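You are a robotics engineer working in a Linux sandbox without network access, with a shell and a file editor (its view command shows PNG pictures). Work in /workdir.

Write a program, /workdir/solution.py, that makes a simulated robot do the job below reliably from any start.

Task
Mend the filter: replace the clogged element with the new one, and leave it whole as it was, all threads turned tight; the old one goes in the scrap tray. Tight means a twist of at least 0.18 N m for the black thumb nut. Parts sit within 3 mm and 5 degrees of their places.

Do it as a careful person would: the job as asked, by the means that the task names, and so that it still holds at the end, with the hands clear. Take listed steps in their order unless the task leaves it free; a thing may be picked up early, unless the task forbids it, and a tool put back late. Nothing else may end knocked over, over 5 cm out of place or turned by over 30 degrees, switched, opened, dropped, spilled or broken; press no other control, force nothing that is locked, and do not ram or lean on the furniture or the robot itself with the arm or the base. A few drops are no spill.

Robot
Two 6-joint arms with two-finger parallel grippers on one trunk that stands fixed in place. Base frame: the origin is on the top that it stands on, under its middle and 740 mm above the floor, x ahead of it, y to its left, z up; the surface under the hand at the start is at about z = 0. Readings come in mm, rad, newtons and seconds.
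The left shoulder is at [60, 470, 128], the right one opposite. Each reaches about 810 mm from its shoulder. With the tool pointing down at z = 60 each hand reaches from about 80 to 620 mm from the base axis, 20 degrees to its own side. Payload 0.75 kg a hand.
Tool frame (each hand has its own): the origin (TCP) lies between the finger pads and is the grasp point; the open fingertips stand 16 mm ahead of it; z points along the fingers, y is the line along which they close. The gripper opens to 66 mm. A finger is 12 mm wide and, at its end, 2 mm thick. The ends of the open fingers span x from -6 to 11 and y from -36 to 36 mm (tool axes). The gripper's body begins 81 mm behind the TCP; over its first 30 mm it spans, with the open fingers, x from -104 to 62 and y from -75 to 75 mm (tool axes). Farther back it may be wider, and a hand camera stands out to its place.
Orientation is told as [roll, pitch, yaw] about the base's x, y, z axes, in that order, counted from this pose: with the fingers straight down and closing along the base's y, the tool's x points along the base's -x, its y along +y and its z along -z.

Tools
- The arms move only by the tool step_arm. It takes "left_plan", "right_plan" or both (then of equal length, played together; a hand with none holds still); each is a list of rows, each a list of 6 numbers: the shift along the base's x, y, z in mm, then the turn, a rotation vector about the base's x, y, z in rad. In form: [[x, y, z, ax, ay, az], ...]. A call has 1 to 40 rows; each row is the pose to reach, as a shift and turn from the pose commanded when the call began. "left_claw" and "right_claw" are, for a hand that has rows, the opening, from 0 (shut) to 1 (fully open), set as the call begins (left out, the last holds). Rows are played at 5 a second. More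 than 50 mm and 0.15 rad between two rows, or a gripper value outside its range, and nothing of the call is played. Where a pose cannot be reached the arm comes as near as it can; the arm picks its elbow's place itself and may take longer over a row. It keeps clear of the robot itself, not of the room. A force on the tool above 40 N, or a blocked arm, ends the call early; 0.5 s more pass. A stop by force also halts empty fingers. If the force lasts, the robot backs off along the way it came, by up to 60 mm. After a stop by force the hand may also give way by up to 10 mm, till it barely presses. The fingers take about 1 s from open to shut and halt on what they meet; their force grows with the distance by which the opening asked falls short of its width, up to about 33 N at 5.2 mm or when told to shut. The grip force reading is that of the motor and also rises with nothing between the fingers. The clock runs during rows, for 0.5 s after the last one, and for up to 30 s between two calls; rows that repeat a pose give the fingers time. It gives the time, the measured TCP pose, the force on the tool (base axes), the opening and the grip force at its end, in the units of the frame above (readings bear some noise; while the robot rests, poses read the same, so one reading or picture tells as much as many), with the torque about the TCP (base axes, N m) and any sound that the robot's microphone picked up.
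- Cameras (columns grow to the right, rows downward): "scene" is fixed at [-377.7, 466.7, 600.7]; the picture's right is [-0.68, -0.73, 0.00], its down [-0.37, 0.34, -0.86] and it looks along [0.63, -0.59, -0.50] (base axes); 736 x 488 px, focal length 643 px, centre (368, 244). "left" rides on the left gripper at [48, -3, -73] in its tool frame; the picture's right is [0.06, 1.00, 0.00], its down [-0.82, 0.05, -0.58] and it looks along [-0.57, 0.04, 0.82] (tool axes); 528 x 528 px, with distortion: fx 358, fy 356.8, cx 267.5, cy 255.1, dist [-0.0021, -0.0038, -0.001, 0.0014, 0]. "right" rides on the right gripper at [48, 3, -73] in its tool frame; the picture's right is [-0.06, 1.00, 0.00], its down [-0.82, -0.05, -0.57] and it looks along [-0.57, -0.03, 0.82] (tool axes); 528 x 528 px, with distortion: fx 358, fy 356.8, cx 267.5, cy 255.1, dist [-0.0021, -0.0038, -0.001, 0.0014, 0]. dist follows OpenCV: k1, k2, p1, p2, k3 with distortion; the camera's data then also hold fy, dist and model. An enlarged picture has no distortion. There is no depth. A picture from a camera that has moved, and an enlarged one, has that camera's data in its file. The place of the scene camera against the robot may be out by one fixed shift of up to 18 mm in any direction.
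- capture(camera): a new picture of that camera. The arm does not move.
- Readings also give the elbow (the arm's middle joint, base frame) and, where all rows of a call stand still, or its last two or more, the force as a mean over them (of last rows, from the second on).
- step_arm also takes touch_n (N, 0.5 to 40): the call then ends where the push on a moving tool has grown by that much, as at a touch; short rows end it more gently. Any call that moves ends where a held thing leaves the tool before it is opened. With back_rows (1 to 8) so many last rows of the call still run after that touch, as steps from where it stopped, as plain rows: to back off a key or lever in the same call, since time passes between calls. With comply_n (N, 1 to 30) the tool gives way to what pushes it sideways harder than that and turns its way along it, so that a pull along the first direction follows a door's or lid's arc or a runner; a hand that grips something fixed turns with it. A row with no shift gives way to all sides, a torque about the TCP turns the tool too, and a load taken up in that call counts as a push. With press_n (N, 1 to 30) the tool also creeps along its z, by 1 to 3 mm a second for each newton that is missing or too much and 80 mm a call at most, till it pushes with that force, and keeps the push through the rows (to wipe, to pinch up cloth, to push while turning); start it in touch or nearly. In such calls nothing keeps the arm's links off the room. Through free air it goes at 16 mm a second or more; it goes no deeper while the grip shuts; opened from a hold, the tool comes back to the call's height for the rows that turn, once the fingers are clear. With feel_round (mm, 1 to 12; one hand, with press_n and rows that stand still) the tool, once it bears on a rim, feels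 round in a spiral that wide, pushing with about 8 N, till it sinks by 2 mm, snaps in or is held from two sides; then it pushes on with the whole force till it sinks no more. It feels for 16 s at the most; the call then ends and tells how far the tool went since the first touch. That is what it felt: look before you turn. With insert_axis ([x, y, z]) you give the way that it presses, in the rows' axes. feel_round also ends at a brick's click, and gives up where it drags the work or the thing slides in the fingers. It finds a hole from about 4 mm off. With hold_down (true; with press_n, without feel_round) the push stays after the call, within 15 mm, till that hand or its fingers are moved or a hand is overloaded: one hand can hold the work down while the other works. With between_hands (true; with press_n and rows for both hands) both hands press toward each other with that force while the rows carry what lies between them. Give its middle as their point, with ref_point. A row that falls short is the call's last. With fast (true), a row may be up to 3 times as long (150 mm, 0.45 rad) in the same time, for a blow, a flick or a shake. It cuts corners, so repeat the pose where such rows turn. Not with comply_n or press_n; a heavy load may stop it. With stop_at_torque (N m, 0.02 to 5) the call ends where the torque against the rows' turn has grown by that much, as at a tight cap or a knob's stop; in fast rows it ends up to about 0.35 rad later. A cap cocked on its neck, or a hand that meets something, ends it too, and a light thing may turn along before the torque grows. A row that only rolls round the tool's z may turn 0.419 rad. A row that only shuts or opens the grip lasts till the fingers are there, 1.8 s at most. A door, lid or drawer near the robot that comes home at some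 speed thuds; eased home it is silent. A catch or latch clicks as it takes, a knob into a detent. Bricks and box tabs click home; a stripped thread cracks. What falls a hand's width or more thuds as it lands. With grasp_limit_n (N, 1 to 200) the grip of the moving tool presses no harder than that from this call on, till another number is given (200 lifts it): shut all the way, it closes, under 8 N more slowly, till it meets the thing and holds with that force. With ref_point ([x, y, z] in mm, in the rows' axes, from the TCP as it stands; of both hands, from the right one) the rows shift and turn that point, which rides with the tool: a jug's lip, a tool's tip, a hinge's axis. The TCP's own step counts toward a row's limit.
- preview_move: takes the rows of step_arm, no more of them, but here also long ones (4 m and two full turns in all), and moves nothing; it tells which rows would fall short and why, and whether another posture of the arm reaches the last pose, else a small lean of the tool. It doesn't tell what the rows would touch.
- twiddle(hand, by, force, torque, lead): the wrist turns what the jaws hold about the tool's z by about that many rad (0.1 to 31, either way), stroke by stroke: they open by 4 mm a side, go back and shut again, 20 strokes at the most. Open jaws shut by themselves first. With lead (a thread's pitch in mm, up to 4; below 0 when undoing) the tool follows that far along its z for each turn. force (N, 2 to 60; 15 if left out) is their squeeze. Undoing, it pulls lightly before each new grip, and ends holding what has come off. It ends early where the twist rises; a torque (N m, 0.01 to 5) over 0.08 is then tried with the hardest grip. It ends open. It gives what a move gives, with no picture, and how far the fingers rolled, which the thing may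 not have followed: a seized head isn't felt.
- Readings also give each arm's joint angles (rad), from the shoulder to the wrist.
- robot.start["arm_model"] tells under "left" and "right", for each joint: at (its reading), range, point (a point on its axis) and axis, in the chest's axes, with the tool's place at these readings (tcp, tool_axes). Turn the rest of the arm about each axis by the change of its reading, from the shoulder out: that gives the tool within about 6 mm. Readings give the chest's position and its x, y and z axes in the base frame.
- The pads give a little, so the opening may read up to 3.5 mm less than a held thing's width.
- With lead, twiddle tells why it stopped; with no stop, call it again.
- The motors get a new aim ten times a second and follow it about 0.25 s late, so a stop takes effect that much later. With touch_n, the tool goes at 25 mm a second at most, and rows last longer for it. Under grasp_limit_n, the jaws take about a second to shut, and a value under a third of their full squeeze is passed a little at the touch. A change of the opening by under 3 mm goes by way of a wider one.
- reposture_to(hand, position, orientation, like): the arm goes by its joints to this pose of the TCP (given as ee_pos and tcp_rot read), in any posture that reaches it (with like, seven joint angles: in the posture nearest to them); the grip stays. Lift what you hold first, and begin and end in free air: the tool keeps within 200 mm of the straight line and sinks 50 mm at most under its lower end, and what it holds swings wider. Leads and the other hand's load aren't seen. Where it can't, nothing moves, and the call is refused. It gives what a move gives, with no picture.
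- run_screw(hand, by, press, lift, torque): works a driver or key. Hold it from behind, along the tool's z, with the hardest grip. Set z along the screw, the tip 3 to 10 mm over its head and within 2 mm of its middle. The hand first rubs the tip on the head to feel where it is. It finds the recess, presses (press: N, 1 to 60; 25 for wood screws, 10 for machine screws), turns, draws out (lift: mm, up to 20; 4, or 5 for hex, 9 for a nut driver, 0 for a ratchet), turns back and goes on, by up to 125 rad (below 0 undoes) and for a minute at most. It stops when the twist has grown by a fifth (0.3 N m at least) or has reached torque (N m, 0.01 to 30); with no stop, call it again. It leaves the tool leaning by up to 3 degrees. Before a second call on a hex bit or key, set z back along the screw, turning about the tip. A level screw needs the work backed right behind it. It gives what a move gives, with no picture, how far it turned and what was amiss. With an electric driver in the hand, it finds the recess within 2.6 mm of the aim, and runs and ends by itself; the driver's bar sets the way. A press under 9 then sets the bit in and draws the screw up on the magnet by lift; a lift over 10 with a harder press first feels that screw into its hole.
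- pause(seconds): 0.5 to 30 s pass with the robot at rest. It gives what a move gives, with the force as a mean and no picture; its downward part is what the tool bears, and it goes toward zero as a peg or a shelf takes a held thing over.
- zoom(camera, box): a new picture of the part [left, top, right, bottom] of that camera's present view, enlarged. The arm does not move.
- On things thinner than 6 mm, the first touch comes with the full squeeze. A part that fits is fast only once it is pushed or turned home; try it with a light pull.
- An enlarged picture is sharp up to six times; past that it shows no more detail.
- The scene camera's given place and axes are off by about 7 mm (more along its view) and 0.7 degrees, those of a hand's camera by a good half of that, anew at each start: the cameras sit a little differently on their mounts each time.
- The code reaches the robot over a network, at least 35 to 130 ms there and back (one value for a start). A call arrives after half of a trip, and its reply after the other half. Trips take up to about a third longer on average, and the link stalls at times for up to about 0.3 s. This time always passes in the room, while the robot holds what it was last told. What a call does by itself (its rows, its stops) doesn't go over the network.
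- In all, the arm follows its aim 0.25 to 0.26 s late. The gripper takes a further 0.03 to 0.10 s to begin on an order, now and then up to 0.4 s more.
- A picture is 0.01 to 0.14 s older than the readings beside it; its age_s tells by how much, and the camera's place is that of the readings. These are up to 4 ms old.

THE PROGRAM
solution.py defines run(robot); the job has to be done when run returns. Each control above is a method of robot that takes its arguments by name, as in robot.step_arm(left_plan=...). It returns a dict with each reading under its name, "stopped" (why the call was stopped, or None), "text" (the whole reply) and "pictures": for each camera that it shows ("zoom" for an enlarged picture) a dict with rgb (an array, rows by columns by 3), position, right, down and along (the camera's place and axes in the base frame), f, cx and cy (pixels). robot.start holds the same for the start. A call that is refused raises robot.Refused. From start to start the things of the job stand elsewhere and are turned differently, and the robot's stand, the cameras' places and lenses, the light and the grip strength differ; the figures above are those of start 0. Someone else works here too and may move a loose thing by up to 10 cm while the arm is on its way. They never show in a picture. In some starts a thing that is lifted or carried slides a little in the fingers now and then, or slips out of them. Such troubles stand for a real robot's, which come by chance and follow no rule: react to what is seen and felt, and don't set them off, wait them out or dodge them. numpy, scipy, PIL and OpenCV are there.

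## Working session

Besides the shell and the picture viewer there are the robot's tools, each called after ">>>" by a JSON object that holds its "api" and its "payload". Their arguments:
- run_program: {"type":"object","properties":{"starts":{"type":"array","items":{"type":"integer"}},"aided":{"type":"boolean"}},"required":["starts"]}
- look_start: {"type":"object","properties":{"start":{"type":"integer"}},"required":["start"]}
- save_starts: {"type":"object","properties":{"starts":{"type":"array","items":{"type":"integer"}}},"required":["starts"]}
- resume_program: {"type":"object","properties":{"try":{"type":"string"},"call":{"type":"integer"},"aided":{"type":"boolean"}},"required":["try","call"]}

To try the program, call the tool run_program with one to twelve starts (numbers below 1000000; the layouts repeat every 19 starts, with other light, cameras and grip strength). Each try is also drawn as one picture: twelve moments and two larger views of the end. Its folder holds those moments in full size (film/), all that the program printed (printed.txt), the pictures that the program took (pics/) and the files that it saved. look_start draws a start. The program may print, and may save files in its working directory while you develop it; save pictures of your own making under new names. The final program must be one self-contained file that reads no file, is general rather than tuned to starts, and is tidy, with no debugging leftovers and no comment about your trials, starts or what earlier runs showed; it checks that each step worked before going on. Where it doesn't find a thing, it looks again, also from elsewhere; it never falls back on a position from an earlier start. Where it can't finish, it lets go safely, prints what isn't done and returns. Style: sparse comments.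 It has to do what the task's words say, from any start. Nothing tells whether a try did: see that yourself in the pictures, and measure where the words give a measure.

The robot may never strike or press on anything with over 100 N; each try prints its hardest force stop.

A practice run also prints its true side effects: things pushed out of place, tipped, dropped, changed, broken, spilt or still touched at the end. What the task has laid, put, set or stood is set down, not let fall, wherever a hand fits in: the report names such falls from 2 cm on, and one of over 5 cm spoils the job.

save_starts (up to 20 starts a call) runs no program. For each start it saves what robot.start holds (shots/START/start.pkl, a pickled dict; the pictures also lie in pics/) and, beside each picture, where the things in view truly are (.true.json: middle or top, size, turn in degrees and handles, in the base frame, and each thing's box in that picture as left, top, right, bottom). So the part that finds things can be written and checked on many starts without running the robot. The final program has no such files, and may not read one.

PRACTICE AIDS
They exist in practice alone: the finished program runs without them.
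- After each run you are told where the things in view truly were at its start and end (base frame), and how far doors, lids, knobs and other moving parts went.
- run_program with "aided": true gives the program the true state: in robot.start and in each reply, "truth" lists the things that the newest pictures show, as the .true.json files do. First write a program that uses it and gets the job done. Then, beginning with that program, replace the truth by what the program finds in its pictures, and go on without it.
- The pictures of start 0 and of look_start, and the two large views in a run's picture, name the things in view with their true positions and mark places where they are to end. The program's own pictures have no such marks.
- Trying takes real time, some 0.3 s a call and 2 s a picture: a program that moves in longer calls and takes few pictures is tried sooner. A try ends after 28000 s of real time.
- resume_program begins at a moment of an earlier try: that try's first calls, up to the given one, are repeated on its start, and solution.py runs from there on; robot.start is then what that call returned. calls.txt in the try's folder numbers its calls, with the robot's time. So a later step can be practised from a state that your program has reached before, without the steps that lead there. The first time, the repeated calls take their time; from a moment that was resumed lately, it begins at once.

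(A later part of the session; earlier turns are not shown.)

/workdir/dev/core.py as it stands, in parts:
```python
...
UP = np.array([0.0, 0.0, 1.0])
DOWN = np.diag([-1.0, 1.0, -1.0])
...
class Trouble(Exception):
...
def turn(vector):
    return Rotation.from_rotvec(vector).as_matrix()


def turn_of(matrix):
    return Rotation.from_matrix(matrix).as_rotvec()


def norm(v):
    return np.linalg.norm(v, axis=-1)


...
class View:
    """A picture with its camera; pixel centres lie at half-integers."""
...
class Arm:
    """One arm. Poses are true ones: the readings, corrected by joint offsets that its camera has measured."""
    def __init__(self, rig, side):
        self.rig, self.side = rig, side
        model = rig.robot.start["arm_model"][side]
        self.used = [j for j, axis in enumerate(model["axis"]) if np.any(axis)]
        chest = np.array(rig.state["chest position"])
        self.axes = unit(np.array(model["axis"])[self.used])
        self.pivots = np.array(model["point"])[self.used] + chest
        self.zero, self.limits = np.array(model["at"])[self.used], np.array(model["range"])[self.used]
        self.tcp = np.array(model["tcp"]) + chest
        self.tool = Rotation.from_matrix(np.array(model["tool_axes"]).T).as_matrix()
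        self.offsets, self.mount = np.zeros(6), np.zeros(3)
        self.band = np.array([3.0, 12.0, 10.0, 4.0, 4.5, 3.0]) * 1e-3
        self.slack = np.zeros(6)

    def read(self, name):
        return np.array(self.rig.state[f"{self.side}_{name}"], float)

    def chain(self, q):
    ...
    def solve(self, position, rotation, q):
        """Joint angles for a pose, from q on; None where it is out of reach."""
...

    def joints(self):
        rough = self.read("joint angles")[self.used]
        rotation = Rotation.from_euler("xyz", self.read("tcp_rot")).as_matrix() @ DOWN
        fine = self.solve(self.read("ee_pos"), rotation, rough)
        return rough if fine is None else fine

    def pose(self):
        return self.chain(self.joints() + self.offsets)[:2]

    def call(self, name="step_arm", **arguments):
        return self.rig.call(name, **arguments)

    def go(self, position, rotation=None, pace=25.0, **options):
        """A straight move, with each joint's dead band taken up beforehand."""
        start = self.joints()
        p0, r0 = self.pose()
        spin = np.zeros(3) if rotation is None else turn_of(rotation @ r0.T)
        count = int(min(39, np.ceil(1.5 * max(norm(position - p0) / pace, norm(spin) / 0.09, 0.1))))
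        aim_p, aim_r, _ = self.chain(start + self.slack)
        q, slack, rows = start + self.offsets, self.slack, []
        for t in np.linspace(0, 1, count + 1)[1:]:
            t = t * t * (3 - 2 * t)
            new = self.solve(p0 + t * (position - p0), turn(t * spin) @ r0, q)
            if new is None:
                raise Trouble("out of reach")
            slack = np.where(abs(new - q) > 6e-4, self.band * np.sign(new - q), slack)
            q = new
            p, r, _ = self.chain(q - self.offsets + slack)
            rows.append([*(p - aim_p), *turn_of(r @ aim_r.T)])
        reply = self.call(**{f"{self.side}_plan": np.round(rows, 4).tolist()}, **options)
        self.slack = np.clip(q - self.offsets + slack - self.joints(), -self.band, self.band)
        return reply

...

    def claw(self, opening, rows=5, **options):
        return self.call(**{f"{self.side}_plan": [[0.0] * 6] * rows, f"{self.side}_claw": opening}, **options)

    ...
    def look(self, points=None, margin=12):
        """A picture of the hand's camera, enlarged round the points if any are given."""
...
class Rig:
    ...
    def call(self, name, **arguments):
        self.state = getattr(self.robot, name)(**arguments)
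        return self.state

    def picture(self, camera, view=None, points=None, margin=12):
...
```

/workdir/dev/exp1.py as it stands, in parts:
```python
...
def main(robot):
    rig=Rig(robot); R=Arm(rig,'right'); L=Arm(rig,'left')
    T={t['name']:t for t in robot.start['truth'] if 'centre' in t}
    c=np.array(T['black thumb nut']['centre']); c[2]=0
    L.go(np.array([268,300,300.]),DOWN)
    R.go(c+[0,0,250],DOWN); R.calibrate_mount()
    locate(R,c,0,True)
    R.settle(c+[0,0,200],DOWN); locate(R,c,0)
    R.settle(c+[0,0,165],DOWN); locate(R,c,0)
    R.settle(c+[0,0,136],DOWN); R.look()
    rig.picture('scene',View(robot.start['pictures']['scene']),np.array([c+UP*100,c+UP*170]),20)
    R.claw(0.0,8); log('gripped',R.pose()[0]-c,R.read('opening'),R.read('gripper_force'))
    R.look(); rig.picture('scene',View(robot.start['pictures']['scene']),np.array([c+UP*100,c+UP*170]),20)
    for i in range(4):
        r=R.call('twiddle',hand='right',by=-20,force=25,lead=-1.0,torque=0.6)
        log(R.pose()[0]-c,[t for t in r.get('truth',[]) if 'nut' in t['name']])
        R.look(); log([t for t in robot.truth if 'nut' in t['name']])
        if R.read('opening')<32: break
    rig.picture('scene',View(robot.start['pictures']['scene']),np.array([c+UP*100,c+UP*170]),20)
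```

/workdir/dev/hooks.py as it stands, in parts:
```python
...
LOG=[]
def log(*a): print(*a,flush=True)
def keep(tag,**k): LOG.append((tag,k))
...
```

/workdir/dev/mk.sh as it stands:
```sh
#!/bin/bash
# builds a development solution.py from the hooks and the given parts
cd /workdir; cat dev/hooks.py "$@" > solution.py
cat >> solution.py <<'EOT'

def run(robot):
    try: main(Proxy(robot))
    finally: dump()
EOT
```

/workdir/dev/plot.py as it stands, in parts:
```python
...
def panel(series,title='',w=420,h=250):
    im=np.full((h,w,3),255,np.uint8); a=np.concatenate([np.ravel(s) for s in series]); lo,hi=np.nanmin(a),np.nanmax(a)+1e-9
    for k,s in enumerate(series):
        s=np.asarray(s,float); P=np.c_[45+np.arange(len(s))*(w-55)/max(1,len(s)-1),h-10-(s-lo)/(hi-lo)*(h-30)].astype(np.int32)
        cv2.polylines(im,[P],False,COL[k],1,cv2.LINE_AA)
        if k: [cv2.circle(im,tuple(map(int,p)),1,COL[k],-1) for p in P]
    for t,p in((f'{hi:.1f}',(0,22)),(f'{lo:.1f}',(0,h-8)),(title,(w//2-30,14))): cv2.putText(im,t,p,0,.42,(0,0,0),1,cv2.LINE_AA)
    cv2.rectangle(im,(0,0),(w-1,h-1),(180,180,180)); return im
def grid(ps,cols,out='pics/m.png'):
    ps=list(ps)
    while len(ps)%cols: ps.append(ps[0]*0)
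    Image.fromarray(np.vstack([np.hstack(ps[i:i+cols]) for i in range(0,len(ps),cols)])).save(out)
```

View /workdir/pics/m.png

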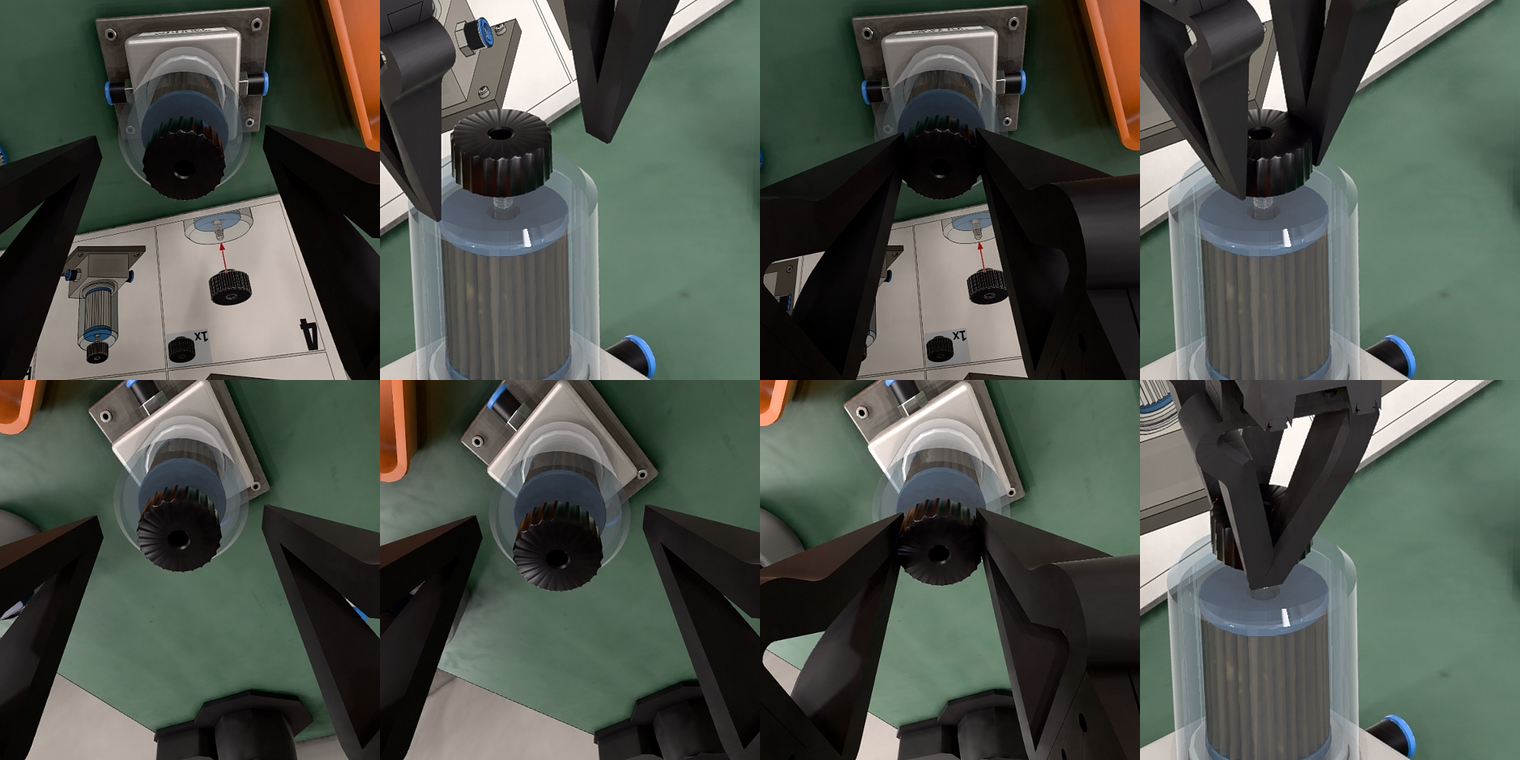

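```bash
cd /workdir; cat > dev/exp2.py <<'EOF'
def main(robot):
    rig=Rig(robot); R=Arm(rig,'right'); L=Arm(rig,'left')
    T={t['name']:t for t in robot.start['truth'] if 'centre' in t}
    c=np.array(T['black thumb nut']['centre']); c[2]=0
    L.go(np.array([268,300,300.]),DOWN)
    R.go(c+[0,0,250],DOWN); R.go(c+[0,0,190],DOWN)
    q0=R.joints(); cmd=q0.copy(); rng=np.random.default_rng(1)
    def step(new,n,tag):
        nonlocal cmd
        p0,r0,_=R.chain(cmd); rows=[]
        for t in np.linspace(0,1,n+1)[1:]:
            p,r,_=R.chain(cmd+t*(new-cmd)); rows.append([*(p-p0),*turn_of(r@r0.T)])
        R.call(right_plan=np.round(rows,5).tolist()); cmd=new
        keep('j',cmd=cmd-q0,q=R.joints()-q0,kind=tag)
    A=np.array([12,28,28,14,16,12])*1e-3
    tri=lambda x:2/np.pi*np.arcsin(np.sin(x))
    for i in range(1,51): step(q0+A*tri(i*2*np.pi/np.array([20,36,28,24,32,22])),1,'slow')
    for i in range(30): step(q0+A*rng.uniform(-1,1,6),1,'jump')
    for i in range(30): step(q0+A*rng.uniform(-1,1,6),6,'ramp')
EOF
dev/mk.sh dev/core.py dev/exp2.py; sed -i 's/^def log(\*a): print(\*a,flush=True)/def log(*a): print(*a,flush=True)/' dev/hooks.py
cat > dev/an3.py <<'EOF'
import pickle,glob,sys,numpy as np
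sys.path.insert(0,'dev'); from plot import *
ps=[]
for f in sorted(glob.glob('runs/006_*/log.pkl')):
    L=[k for t,k in pickle.load(open(f,'rb')) if t=='j']; C=np.array([k['cmd'] for k in L])*1e3; Q=np.array([k['q'] for k in L])*1e3
    dQ=np.diff(Q,axis=0,prepend=Q[:1]); lag=C-Q; print(f)
    for kind,sl in(('slow',slice(1,50)),('jump',slice(50,80)),('ramp',slice(80,110))):
        s=''
        for j in range(6):
            a=lag[sl,j][dQ[sl,j]>1]; b=lag[sl,j][dQ[sl,j]<-1]; s+=f' | {(a.mean()-b.mean())/2:5.1f} mid {(a.mean()+b.mean())/2:5.1f} sd {np.sqrt((a.var()+b.var())/2):3.1f}'
        print(kind,s)
    if not ps: ps=[panel([C[:,j],Q[:,j]],f'q{j}',700,200) for j in range(6)]
grid(ps,2)
EOF
```

```text
(no output)
```

>>> {"api": "run_program", "payload": {"starts": [0,3,6,16], "aided": true}}

```text
start 0: the program ran to its end; ended at 122 s after 113 calls; force stops 0; side effects: none; picture: runs/006_start0/film.png
truly, at the start (base frame, mm): element middle [258.0, -204.0, 28.0], turned 82.0 degrees; clear filter bowl middle [205.0, -10.0, 80.0], turned -90.0 degrees; black thumb nut middle [205.0, -10.0, 126.0], turned -90.0 degrees; clogged element middle [205.0, -10.0, 79.0], turned -90.0 degrees; scrap tray top [161.0, 153.0, 4.0], turned -62.0 degrees; filter leaflet middle [457.0, -102.0, 133.0], turned -79.0 degrees; scrap tray middle [161.0, 153.0, 18.0], turned -62.0 degrees
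truly, at the end (base frame, mm): element middle [258.0, -204.0, 28.0], turned 82.0 degrees; clear filter bowl middle [205.0, -10.0, 80.0], turned -90.0 degrees; black thumb nut middle [205.0, -10.0, 126.0], turned -90.0 degrees; clogged element middle [205.0, -10.0, 79.0], turned -90.0 degrees; scrap tray top [161.0, 153.0, 4.0], turned -62.0 degrees; scrap tray middle [161.0, 153.0, 18.0], turned -62.0 degrees; filter leaflet middle [457.0, -102.0, 133.0], turned -79.0 degrees

start 3: the program ran to its end; ended at 125 s after 113 calls; force stops 0; side effects: none; picture: runs/006_start3/film.png
truly, at the start (base frame, mm): element middle [267.0, -247.0, 28.0], turned 132.0 degrees; clear filter bowl middle [255.0, -110.0, 80.0], turned -90.0 degrees; black thumb nut middle [255.0, -110.0, 126.0], turned -90.0 degrees; clogged element middle [255.0, -110.0, 79.0], turned -90.0 degrees; scrap tray top [173.0, 78.0, 4.0], turned -73.0 degrees; medium yellow-capped cup middle [433.0, 525.0, 84.0], turned 95.0 degrees; small yellow-capped cup middle [461.0, 460.0, 79.0], turned 169.0 degrees; large blue-capped cup middle [457.0, 590.0, 88.0], turned -50.0 degrees; large yellow-capped cup middle [429.0, 660.0, 88.0], turned -53.0 degrees; medium yellow-capped cup middle [459.0, 725.0, 84.0], turned 58.0 degrees; filter leaflet middle [542.0, -168.0, 133.0], turned -83.0 degrees
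truly, at the end (base frame, mm): element middle [267.0, -247.0, 28.0], turned 132.0 degrees; clear filter bowl middle [255.0, -110.0, 80.0], turned -90.0 degrees; black thumb nut middle [255.0, -110.0, 126.0], turned -90.0 degrees; clogged element middle [255.0, -110.0, 79.0], turned -90.0 degrees; scrap tray top [173.0, 78.0, 4.0], turned -73.0 degrees; scrap tray middle [173.0, 78.0, 18.0], turned -73.0 degrees; filter leaflet middle [542.0, -168.0, 133.0], turned -83.0 degrees; small yellow-capped cup middle [461.0, 460.0, 79.0], turned 169.0 degrees; medium yellow-capped cup middle [433.0, 525.0, 84.0], turned 95.0 degrees; large blue-capped cup middle [457.0, 590.0, 88.0], turned -50.0 degrees

start 6: the program ran to its end; ended at 122 s after 113 calls; force stops 0; side effects: none; picture: runs/006_start6/film.png
truly, at the start (base frame, mm): element middle [70.0, -129.0, 28.0], turned -120.0 degrees; clear filter bowl middle [105.0, -10.0, 80.0], turned -90.0 degrees; black thumb nut middle [105.0, -10.0, 126.0], turned -90.0 degrees; clogged element middle [105.0, -10.0, 79.0], turned -90.0 degrees; scrap tray top [137.0, 131.0, 4.0], turned -107.0 degrees; filter leaflet middle [458.0, -15.0, 133.0], turned -98.0 degrees; scrap tray middle [137.0, 131.0, 18.0], turned -107.0 degrees
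truly, at the end (base frame, mm): element middle [70.0, -129.0, 28.0], turned -120.0 degrees; clear filter bowl middle [105.0, -10.0, 80.0], turned -90.0 degrees; black thumb nut middle [105.0, -10.0, 126.0], turned -90.0 degrees; clogged element middle [105.0, -10.0, 79.0], turned -90.0 degrees; scrap tray top [137.0, 131.0, 4.0], turned -107.0 degrees; scrap tray middle [137.0, 131.0, 18.0], turned -107.0 degrees; filter leaflet middle [458.0, -15.0, 133.0], turned -98.0 degrees

start 16: the program ran to its end; ended at 122 s after 113 calls; force stops 0; side effects: none; picture: runs/006_start16/film.png
truly, at the start (base frame, mm): element middle [316.0, -290.0, 28.0], turned -47.0 degrees; clear filter bowl middle [255.0, -10.0, 80.0], turned -90.0 degrees; black thumb nut middle [255.0, -10.0, 126.0], turned -90.0 degrees; clogged element middle [255.0, -10.0, 79.0], turned -90.0 degrees; scrap tray top [274.0, 223.0, 4.0], turned -121.0 degrees; filter leaflet middle [505.0, 67.0, 133.0], turned -88.0 degrees; scrap tray middle [274.0, 223.0, 18.0], turned -121.0 degrees
truly, at the end (base frame, mm): element middle [316.0, -290.0, 28.0], turned -47.0 degrees; clear filter bowl middle [255.0, -10.0, 80.0], turned -90.0 degrees; black thumb nut middle [255.0, -10.0, 126.0], turned -90.0 degrees; clogged element middle [255.0, -10.0, 79.0], turned -90.0 degrees; scrap tray top [274.0, 223.0, 4.0], turned -121.0 degrees; filter leaflet middle [505.0, 67.0, 133.0], turned -88.0 degrees; scrap tray middle [274.0, 223.0, 18.0], turned -121.0 degrees
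```

```bash
cd /workdir; python3 dev/an3.py
```

```text
runs/006_start0/log.pkl
slow  |   2.1 mid   0.1 sd 1.3 |   6.6 mid  13.0 sd 11.0 |   3.9 mid -11.0 sd 4.0 |   1.6 mid  -0.1 sd 1.9 |  -0.5 mid   5.6 sd 3.5 |   0.8 mid   1.5 sd 1.6
jump  |   2.3 mid  -0.3 sd 1.8 |   9.2 mid  18.0 sd 11.1 |   4.8 mid -11.1 sd 6.5 |   0.9 mid   1.2 sd 2.8 |   1.9 mid   6.0 sd 4.2 |   2.8 mid   3.0 sd 3.3
ramp  |   1.9 mid   0.3 sd 1.1 |  11.0 mid  14.7 sd 8.9 |   3.1 mid  -9.7 sd 5.6 |   1.9 mid   1.1 sd 3.1 |   1.1 mid   5.7 sd 4.9 |   1.1 mid   2.3 sd 2.1
runs/006_start16/log.pkl
slow  |   2.6 mid   3.7 sd 1.3 |   7.4 mid  20.9 sd 8.9 |   3.3 mid  -8.1 sd 5.5 |   0.4 mid  -2.4 sd 2.3 |  -1.2 mid   1.4 sd 3.0 |   0.1 mid   3.4 sd 1.7
jump  |   2.1 mid   2.4 sd 1.7 |   8.2 mid  15.0 sd 13.0 |   1.7 mid  -8.9 sd 7.4 |   1.7 mid  -2.5 sd 2.4 |   0.3 mid   3.9 sd 5.7 |   1.5 mid   1.7 sd 2.8
ramp  |   2.8 mid   3.4 sd 1.5 |  12.9 mid  17.4 sd 4.1 |   2.1 mid  -8.7 sd 5.1 |   2.3 mid  -3.0 sd 2.2 |   1.2 mid   1.6 sd 5.0 |   1.7 mid   2.0 sd 2.6
runs/006_start3/log.pkl
slow  |   1.1 mid   0.9 sd 2.0 |   9.4 mid  11.4 sd 5.0 |   3.2 mid  -6.1 sd 4.7 |  -0.2 mid   0.2 sd 2.1 |   1.1 mid   3.2 sd 3.1 |   0.7 mid   7.3 sd 2.6
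jump  |   2.0 mid   0.6 sd 2.1 |  11.3 mid  12.6 sd 6.4 |   2.7 mid  -4.9 sd 5.7 |   1.6 mid   0.1 sd 2.3 |   1.5 mid   4.4 sd 3.5 |   0.8 mid   6.5 sd 2.8
ramp  |   1.7 mid   0.6 sd 1.8 |   9.4 mid  11.1 sd 7.2 |   4.2 mid  -4.8 sd 3.4 |   1.7 mid   0.3 sd 3.4 |   2.2 mid   3.7 sd 3.0 |   0.8 mid   5.7 sd 2.9
runs/006_start6/log.pkl
slow  |   2.2 mid   3.4 sd 1.4 |   7.8 mid  17.8 sd 9.5 |   5.2 mid -12.9 sd 4.8 |   2.0 mid  -2.7 sd 1.2 |   0.8 mid   5.2 sd 3.5 |   0.8 mid   2.4 sd 2.0
jump  |   1.9 mid   3.3 sd 1.5 |  10.5 mid  18.0 sd 7.7 |   4.4 mid  -9.2 sd 6.2 |   2.0 mid  -3.2 sd 2.9 |   1.6 mid   3.3 sd 4.6 |   1.5 mid   2.8 sd 2.5
ramp  |   1.5 mid   2.8 sd 2.0 |   8.8 mid  14.5 sd 8.6 |   4.8 mid  -9.1 sd 4.1 |   2.4 mid  -3.4 sd 2.8 |   1.9 mid   3.1 sd 3.8 |   0.5 mid   3.1 sd 2.2
```

View /workdir/pics/m.png

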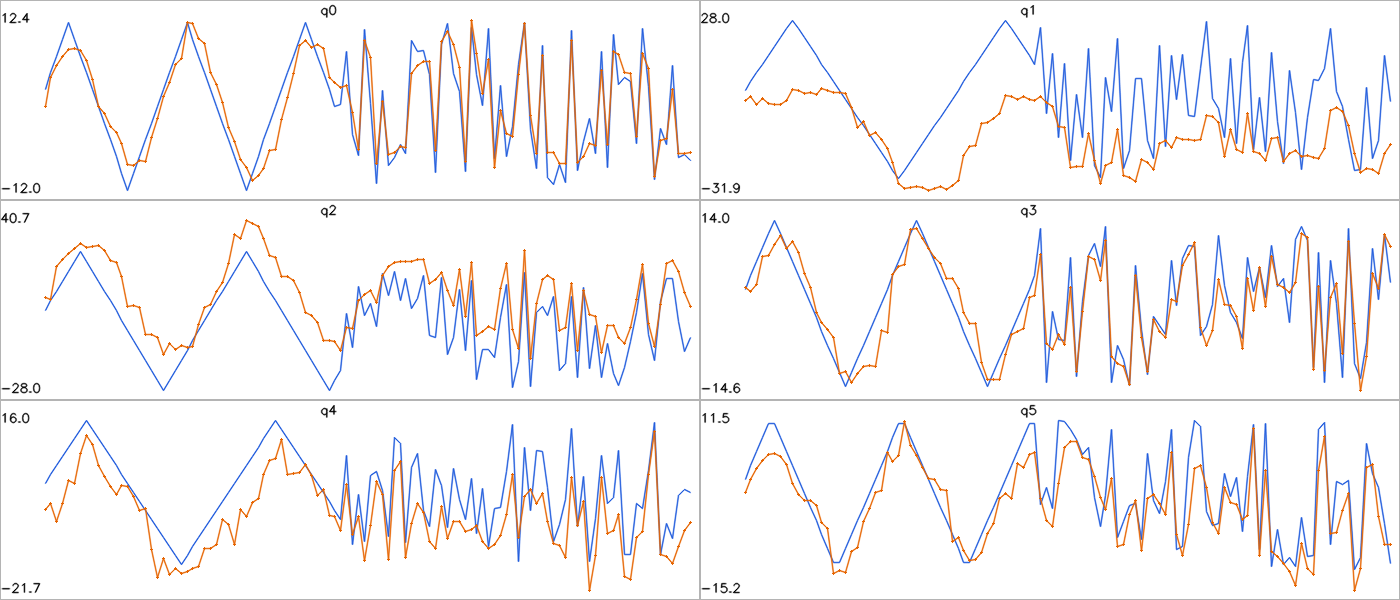

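```bash
cd /workdir; cat > dev/an3.py <<'EOF'
import pickle,glob,sys,numpy as np
sys.path.insert(0,'dev'); from plot import *
np.set_printoptions(suppress=True,linewidth=200,precision=2)
ps=[]
for f in sorted(glob.glob('runs/006_*/log.pkl')):
    A=pickle.load(open(f,'rb')); L=[k for t,k in A if t=='j']; C=np.array([k['cmd'] for k in L])*1e3; Q1=np.array([k['q'] for k in L])*1e3
    S=[k['res'] for t,k in A if t=='step_arm'][2:]; Q=np.array([r['right_joint angles'] for r in S])[:,[0,1,3,4,5,6]]*1e3; Q=(Q-Q[0])[1:]
    dQ=np.diff(Q,axis=0,prepend=Q[:1]); lag=C-Q; print(f,'ik-raw sd',(Q1-Q).std(0))
    for kind,sl in(('slow',slice(1,50)),('jump',slice(50,80)),('ramp',slice(80,110))):
        s=''
        for j in range(6):
            a=lag[sl,j][dQ[sl,j]>2.5]; b=lag[sl,j][dQ[sl,j]<-2.5]; s+=f' | {(a.mean()-b.mean())/2:5.1f} mid {(a.mean()+b.mean())/2:5.1f} sd {np.sqrt((a.var()+b.var())/2):3.1f}'
        print(kind,s)
    if not ps: ps=[panel([C[:,j],Q[:,j]],f'q{j}',700,160) for j in range(6)]
grid(ps,2)
EOF
python3 dev/an3.py 2>/dev/null
```

```text
runs/006_start0/log.pkl ik-raw sd [0.61 0.97 1.35 0.95 1.19 0.77]
slow  |   1.7 mid  -0.4 sd 1.2 |  13.3 mid  15.2 sd 2.2 |   4.3 mid -13.6 sd 3.3 |   1.3 mid   0.3 sd 1.4 |   0.2 mid   7.3 sd 2.8 |   1.0 mid  -0.8 sd 0.7
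jump  |   2.3 mid  -0.3 sd 2.2 |  15.4 mid  18.8 sd 2.0 |   6.2 mid -13.4 sd 6.0 |   1.9 mid   1.7 sd 2.6 |   2.4 mid   6.5 sd 3.3 |   3.2 mid   1.3 sd 2.7
ramp  |   2.0 mid  -0.1 sd 1.3 |  13.3 mid  16.0 sd 4.7 |   4.0 mid -11.3 sd 5.1 |   1.8 mid   2.2 sd 2.5 |   1.9 mid   6.2 sd 4.4 |   1.0 mid   0.5 sd 2.2
runs/006_start16/log.pkl ik-raw sd [0.6  0.92 1.33 0.79 1.19 0.84]
slow  |   2.7 mid   2.4 sd 1.3 |  14.0 mid  16.8 sd 1.7 |   4.4 mid  -7.9 sd 4.0 |   0.0 mid  -0.6 sd 1.8 |  -1.1 mid   2.3 sd 2.6 |  -0.3 mid   3.2 sd 1.7
jump  |   2.1 mid   1.1 sd 1.6 |  16.0 mid  15.0 sd 8.2 |   1.4 mid  -9.1 sd 7.8 |   1.8 mid  -1.6 sd 2.1 |   0.4 mid   3.8 sd 5.8 |   2.4 mid   1.4 sd 2.0
ramp  |   2.8 mid   1.9 sd 1.6 |  14.9 mid  17.0 sd 2.7 |   2.3 mid  -8.5 sd 5.2 |   2.0 mid  -1.6 sd 2.3 |   1.2 mid   2.3 sd 5.3 |   1.6 mid   2.0 sd 2.8
runs/006_start3/log.pkl ik-raw sd [0.77 0.8  1.   0.85 1.04 0.96]
slow  |   0.8 mid  -0.2 sd 1.2 |  11.0 mid  11.4 sd 1.6 |   4.4 mid  -4.2 sd 2.2 |   0.2 mid   0.4 sd 1.0 |   2.1 mid   2.6 sd 1.9 |   0.6 mid   6.0 sd 1.6
jump  |   2.1 mid  -0.4 sd 2.0 |  11.9 mid  12.8 sd 5.8 |   4.4 mid  -3.0 sd 3.4 |   1.9 mid   0.9 sd 2.1 |   2.2 mid   3.3 sd 3.2 |   1.0 mid   5.7 sd 3.1
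ramp  |   2.1 mid  -0.2 sd 1.2 |  12.3 mid  11.3 sd 2.5 |   4.6 mid  -4.1 sd 3.3 |   2.6 mid   1.5 sd 2.5 |   2.4 mid   2.6 sd 2.8 |   1.2 mid   5.4 sd 3.1
runs/006_start6/log.pkl ik-raw sd [0.68 0.87 1.12 0.87 1.09 0.84]
slow  |   1.3 mid   3.0 sd 1.1 |  13.4 mid  18.4 sd 1.8 |   6.3 mid -11.6 sd 3.6 |   1.4 mid  -4.3 sd 1.0 |   0.5 mid   6.0 sd 2.9 |   0.0 mid   2.8 sd 1.5
jump  |   2.0 mid   2.7 sd 1.4 |  13.9 mid  17.5 sd 4.2 |   6.5 mid  -9.7 sd 4.6 |   2.4 mid  -4.7 sd 2.9 |   2.0 mid   4.4 sd 4.5 |   1.1 mid   3.2 sd 2.8
ramp  |   2.2 mid   2.0 sd 1.8 |  11.2 mid  16.1 sd 7.4 |   5.3 mid  -9.7 sd 3.8 |   2.4 mid  -4.7 sd 3.0 |   2.2 mid   4.6 sd 3.9 |   0.5 mid   3.2 sd 2.5
```

```bash
cd /workdir; cat > dev/an4.py <<'EOF'
import pickle,glob,sys,numpy as np
np.set_printoptions(suppress=True,linewidth=200,precision=2)
for f in sorted(glob.glob('runs/006_*/log.pkl'))[:3]:
    A=pickle.load(open(f,'rb')); L=[k for t,k in A if t=='j']; C=np.array([k['cmd'] for k in L])*1e3; Q1=np.array([k['q'] for k in L])*1e3
    S=[k['res'] for t,k in A if t=='step_arm'][2:]; Q=np.array([r['right_joint angles'] for r in S])[:,[0,1,3,4,5,6]]*1e3; Q=(Q-Q[0])[1:]
    dQ=np.diff(Q,axis=0,prepend=Q[:1]); lag=C-Q; print(f)
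    for j in range(6):
        m=abs(dQ[:,j])>2.5; o=[k for k in range(6) if k!=j]
        X=np.c_[np.sign(dQ[m,j]),np.ones(m.sum()),dQ[m,j],lag[m][:,o]]; a=np.linalg.lstsq(X,lag[m,j],rcond=None)[0]
        print(j,m.sum(),a[:3],np.insert(a[3:],j,0),'sd',(X@a-lag[m,j]).std().round(2))
EOF
python3 dev/an4.py
```

```text
runs/006_start0/log.pkl
0 54 [ 2.67 -0.18 -0.06] [ 0.    0.01  0.   -0.34  0.01  0.15] sd 1.17
1 38 [15.38 12.99 -0.11] [-0.02  0.   -0.1   0.77  0.2   0.34] sd 2.96
2 64 [ 5.34 -5.53  0.04] [ 0.04 -0.23  0.   -0.02 -0.48 -0.18] sd 3.73
3 53 [0.54 1.87 0.12] [-0.25  0.04  0.04  0.   -0.09 -0.06] sd 2.15
4 61 [0.49 3.64 0.16] [-0.18  0.1  -0.11 -0.1   0.    0.12] sd 3.25
5 48 [1.69 0.03 0.01] [ 0.18 -0.02  0.02 -0.28  0.21  0.  ] sd 2.18
runs/006_start16/log.pkl
0 52 [ 3.17  1.11 -0.06] [ 0.    0.01 -0.02 -0.22 -0.05  0.14] sd 1.37
1 31 [15.1  16.75  0.19] [-0.19  0.    0.32 -0.09  0.63  0.44] sd 4.6
2 68 [ 4.56 -3.42  0.05] [ 0.13 -0.16  0.    0.13 -0.95  0.25] sd 3.15
3 56 [ 0.67 -1.37  0.08] [-0.34  0.01  0.01  0.    0.05  0.04] sd 1.87
4 59 [ 0.97 -0.58  0.  ] [ 0.08  0.07 -0.33  0.59  0.    0.21] sd 3.9
5 54 [-0.64  3.    0.32] [-0.14 -0.01  0.14 -0.31  0.15  0.  ] sd 2.0
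runs/006_start3/log.pkl
0 52 [ 1.56 -0.97  0.03] [ 0.    0.04  0.06 -0.29 -0.01  0.1 ] sd 1.19
1 48 [ 9.34 11.9   0.27] [-0.12  0.   -0.17 -0.17  0.2  -0.21] sd 3.42
2 66 [ 5.14 -0.64  0.01] [ 0.25 -0.12  0.   -0.06 -0.3  -0.15] sd 2.5
3 58 [1.7  1.36 0.  ] [-0.28 -0.01 -0.07  0.   -0.08 -0.11] sd 2.09
4 57 [ 2.66  1.38 -0.02] [-0.06  0.07 -0.05  0.06  0.    0.09] sd 2.56
5 52 [ 1.68  5.75 -0.01] [ 0.19 -0.   -0.07 -0.39  0.03  0.  ] sd 2.51
```

```bash
cd /workdir; python3 - <<'EOF'
s=open('dev/core.py').read()
a=s.index("    def joints(self):"); b=s.index("    def pose(self):")
s=s[:a]+'''    def joints(self):
        """The joint readings are coarse; the tool's read pose refines them."""
        q = self.read("joint angles")[self.used]
        p, r, jac = self.chain(q)
        rotation = Rotation.from_euler("xyz", self.read("tcp_rot")).as_matrix() @ DOWN
        weight = 1 / np.array([0.12] * 3 + [0.002] * 3)
        error, jac = np.r_[self.read("ee_pos") - p, turn_of(rotation @ r.T)] * weight, jac * weight[:, None]
        return q + np.linalg.solve(jac.T @ jac + np.eye(6) / 0.0007 ** 2, jac.T @ error)

'''+s[b:]
s=s.replace("np.array([3.0, 12.0, 10.0, 4.0, 4.5, 3.0]) * 1e-3","np.array([1.5, 12.0, 5.0, 1.0, 1.0, 1.0]) * 1e-3")
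a=s.index("    def go(self"); b=s.index("    def claw(self")
s=s[:a]+'''    def follow(self, path, **options):
        """Plays a path of true joint angles, with each joint's dead band taken up beforehand."""
        q = self.joints()
        aim_p, aim_r, _ = self.chain(q + self.slack)
        slack, rows = self.slack, []
        for new in path - self.offsets:
            slack = np.where(abs(new - q) > 5e-4, self.band * np.sign(new - q), slack)
            q = new
            p, r, _ = self.chain(q + slack)
            rows.append([*(p - aim_p), *turn_of(r @ aim_r.T)])
        reply = self.call(**{f"{self.side}_plan": np.round(rows, 5).tolist()}, **options)
        self.slack = np.clip(q + slack - self.joints(), -self.band, self.band)
        return reply

    def go(self, position, rotation=None, pace=25.0, **options):
        p0, r0 = self.pose()
        spin = np.zeros(3) if rotation is None else turn_of(rotation @ r0.T)
        count = int(min(39, np.ceil(1.5 * max(norm(position - p0) / pace, norm(spin) / 0.09, 0.1))))
        path = [self.joints() + self.offsets]
        for t in np.linspace(0, 1, count + 1)[1:]:
            t = t * t * (3 - 2 * t)
            path.append(self.solve(p0 + t * (position - p0), turn(t * spin) @ r0, path[-1]))
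            if path[-1] is None:
                raise Trouble("out of reach")
        return self.follow(np.array(path[1:]), **options)

    def settle(self, position, rotation, tolerance=0.35, point=np.zeros(3), tries=8):
        """Brings a point of the tool (tool axes) to where it lies in the given pose, sparing the sticky shoulder."""
        if norm(self.pose()[0] - position) > 4 or norm(turn_of(rotation @ self.pose()[1].T)) > 0.03:
            self.go(position, rotation)
        weight = np.array([1, 1, 0.5, 50, 50, 30])
        for i in range(tries):
            q = self.joints() + self.offsets
            p, r, jac = self.chain(q)
            jac[:3] += np.cross(jac[3:].T, r @ point).T
            error = np.r_[position + rotation @ point - p - r @ point, turn_of(rotation @ r.T)]
            log('   settle', i, error[:3].round(2), np.degrees(error[3:]).round(2), (self.slack * 1e3).round(1))
            if norm(error[:2]) < tolerance and abs(error[2]) < 2.5 * tolerance and norm(error[3:]) < 0.03 * tolerance:
                return True
            if abs(np.linalg.solve(jac, error)[1]) < 0.005:
                jac[:, 1] = 0
            jac *= weight[:, None]
            step = np.linalg.solve(jac.T @ jac + 200 * np.eye(6), jac.T @ (error * weight))
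            self.follow(np.array([q + 0.85 * step] * 2))
        return False

    def roll(self, angle, pace=0.4, rise=0.0, **options):
        """Turns the tool about its own z, clockwise as seen from behind it."""
        axis = self.chain(self.joints())[1][:, 2]
        t = np.linspace(0, 1, int(np.ceil(abs(angle) / pace)) + 1)[1:, None]
        rows = t * np.r_[-rise * axis, angle * axis]
        return self.call(**{f"{self.side}_plan": rows.round(5).tolist()}, **options)

'''+s[b:]
open('dev/core.py','w').write(s)
s=open('dev/exp1.py').read()
a=s.index("    R.settle(c+[0,0,136],DOWN)")
s=s[:a]+'''    R.settle(c+[0,0,137],DOWN)
    log('q',R.joints())
    def state(tag,r=None): 
        p,Q=R.pose(); log(tag,p-c,np.degrees(turn_of(Q@DOWN.T))[:2] if 0 else Q[:2,2]*57.3,'q5',R.joints()[5].round(2),'F',R.read('ft_force'),R.read('moment'),R.read('opening'),[(t['name'][:5],t['centre'][2],t['yaw'],t['tilt']) for t in robot.truth if t['name'][:5] in('black','clear')],rig.state['stopped'],rig.state['t'])
    R.claw(0.62,2)
    R.roll(2.6-R.joints()[5]); state('rolled')
    for i in range(14):
        z=137+0.8*i
        R.settle(c+[0,0,z],turn(np.cross(R.pose()[1][:,2],-UP))@R.pose()[1]); state('set')
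        R.claw(0.0,3); state('shut')
        R.roll(-5.2,rise=0.8); R.look(); state('turned')
        R.claw(0.62,3)
        R.roll(5.2); state('back')
        if i>=9: rig.picture('scene',View(robot.start['pictures']['scene']),np.array([c+UP*100,c+UP*170]),20)
'''
open('dev/exp1.py','w').write(s)
EOF
dev/mk.sh dev/core.py dev/exp1.py
```

```text
(no output)
```

>>> {"api": "run_program", "payload": {"starts": [0], "aided": true}}

```text
start 0: the program ran to its end; ended at 257 s after 208 calls; force stops 0; side effects: none; picture: runs/007_start0/film.png
truly, at the start (base frame, mm): element middle [258.0, -204.0, 28.0], turned 82.0 degrees; clear filter bowl middle [205.0, -10.0, 80.0], turned -90.0 degrees; black thumb nut middle [205.0, -10.0, 126.0], turned -90.0 degrees; clogged element middle [205.0, -10.0, 79.0], turned -90.0 degrees; scrap tray top [161.0, 153.0, 4.0], turned -62.0 degrees; filter leaflet middle [457.0, -102.0, 133.0], turned -79.0 degrees; scrap tray middle [161.0, 153.0, 18.0], turned -62.0 degrees
truly, at the end (base frame, mm): element middle [258.0, -204.0, 28.0], turned 82.0 degrees; clear filter bowl middle [205.0, -10.0, 80.0], turned -90.0 degrees; black thumb nut middle [205.0, -10.0, 132.0], turned 73.0 degrees; clogged element middle [205.0, -10.0, 79.0], turned -90.0 degrees; scrap tray top [161.0, 153.0, 4.0], turned -62.0 degrees; scrap tray middle [161.0, 153.0, 18.0], turned -62.0 degrees; filter leaflet middle [457.0, -102.0, 133.0], turned -79.0 degrees
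18] [-0.52  0.07  0.29] [ 1.5  4.  -5.  -1.   1.  -1. ]
   settle 1 [-1.53  1.66 -3.09] [-0.73  0.26  0.32] [ 1.5 12.  -5.  -0.1  1.  -1. ]
   settle 2 [-0.89  1.04 -1.98] [-0.24  0.22  0.15] [ 1.5 12.  -4.6  1.  -1.  -1. ]
   settle 3 [ 0.92  0.67 -0.6 ] [0.05 0.01 0.  ] [-0.2 12.  -5.   1.  -1.  -1. ]
   settle 4 [1.01 0.39 1.35] [-0.01  0.02 -0.02] [-1.5 11.2  1.4  1.   0.6 -1. ]
   settle 5 [ 0.81  0.44 -0.36] [0.06 0.01 0.01] [-1.5 10.7 -2.4  1.  -1.  -1. ]
   settle 6 [0.16 0.05 0.1 ] [-0.09  0.03  0.07] [-1.5 10.5  4.8  0.9 -0.6 -1. ]
set [ -0.16  -0.05 146.5 ] [0.03 0.09] q5 2.48 F [0.8 3.3 2.9] [-0.22  0.02 -0.02] 40.7 [('clear', 80.0, -90.0, 0), ('black', 131.0, -117.0, 0)] None 231.5
shut [  2.02  -0.57 146.53] [-0.05  0.15] q5 2.48 F [0.8 0.6 4.3] [-0.09 -0.03 -0.02] 28.4 [('clear', 80.0, -90.0, 0), ('black', 131.0, -120.0, 0)] None 232.9
turned [  0.3    0.78 146.85] [ 0.4  -0.54] q5 -2.7 F [3.8 9.  8.3] [-0.16  0.04  0.  ] 28.4 [('clear', 80.0, -90.0, 0), ('black', 132.0, 178.0, 1)] None 236.1
back [ -0.3    0.62 143.42] [-0.63 -1.34] q5 2.47 F [2.2 6.9 2.9] [-0.19  0.08 -0.03] 41.0 [('clear', 80.0, -90.0, 0), ('black', 131.0, 178.0, 0)] None 240.7
   settle 0 [-0.51  0.44 -5.52] [-0.6   0.33  0.26] [-1.2 -0.2  4.5  1.  -0.4 -1. ]
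   settle 1 [-0.42  0.09 -5.03] [-0.7   0.35  0.25] [-1.1 12.   3.2  1.   1.  -1. ]
   settle 2 [-0.52 -0.03 -2.99] [-0.47  0.27  0.25] [-0.9 12.  -5.   1.   1.  -1. ]
   settle 3 [-0.17 -0.32 -1.04] [-0.33  0.02  0.3 ] [-0.1 12.  -5.  -1.   1.  -1. ]
   settle 4 [0.18 0.19 2.58] [ 0.1  -0.13  0.  ] [ 1.5  7.   3.9 -1.  -1.   0.9]
   settle 5 [0.5  0.75 1.64] [ 0.55 -0.28 -0.3 ] [ 1.5  3.4 -3.3 -1.  -1.   1. ]
   settle 6 [ 0.08 -0.37  1.46] [ 0.17 -0.15 -0.3 ] [  1.5 -12.    5.   -1.    0.3   1. ]
   settle 7 [ 0.27 -0.    0.75] [ 0.31 -0.2  -0.02] [  1.5 -12.   -5.   -1.    1.   -0.2]
set [ -0.27   0.   146.65] [-0.2  -0.31] q5 2.47 F [-0.3 -2.  -4.6] [ 0.23 -0.08  0.02] 41.0 [('clear', 80.0, -90.0, 0), ('black', 131.0, 178.0, 0)] None 248.2
shut [  1.29   0.35 147.91] [-0.01 -0.15] q5 2.47 F [2.  2.2 0.3] [ 0.08 -0.03  0.05] 28.4 [('clear', 80.0, -90.0, 0), ('black', 132.0, 175.0, 0)] None 249.6
turned [  5.64   5.84 148.09] [ 2.15 -0.67] q5 -2.65 F [ 6.3 24.6  0.6] [-0.04 -0.06 -0.5 ] 27.8 [('clear', 80.0, -90.0, 0), ('black', 132.0, 73.0, 0)] None 252.8
back [ -0.08   2.7  148.17] [-0.42 -2.06] q5 2.47 F [ 3.8 13.6  2.1] [-0.24  0.06 -0.03] 41.6 [('clear', 80.0, -90.0, 0), ('black', 132.0, 73.0, 0)] None 257.4
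```

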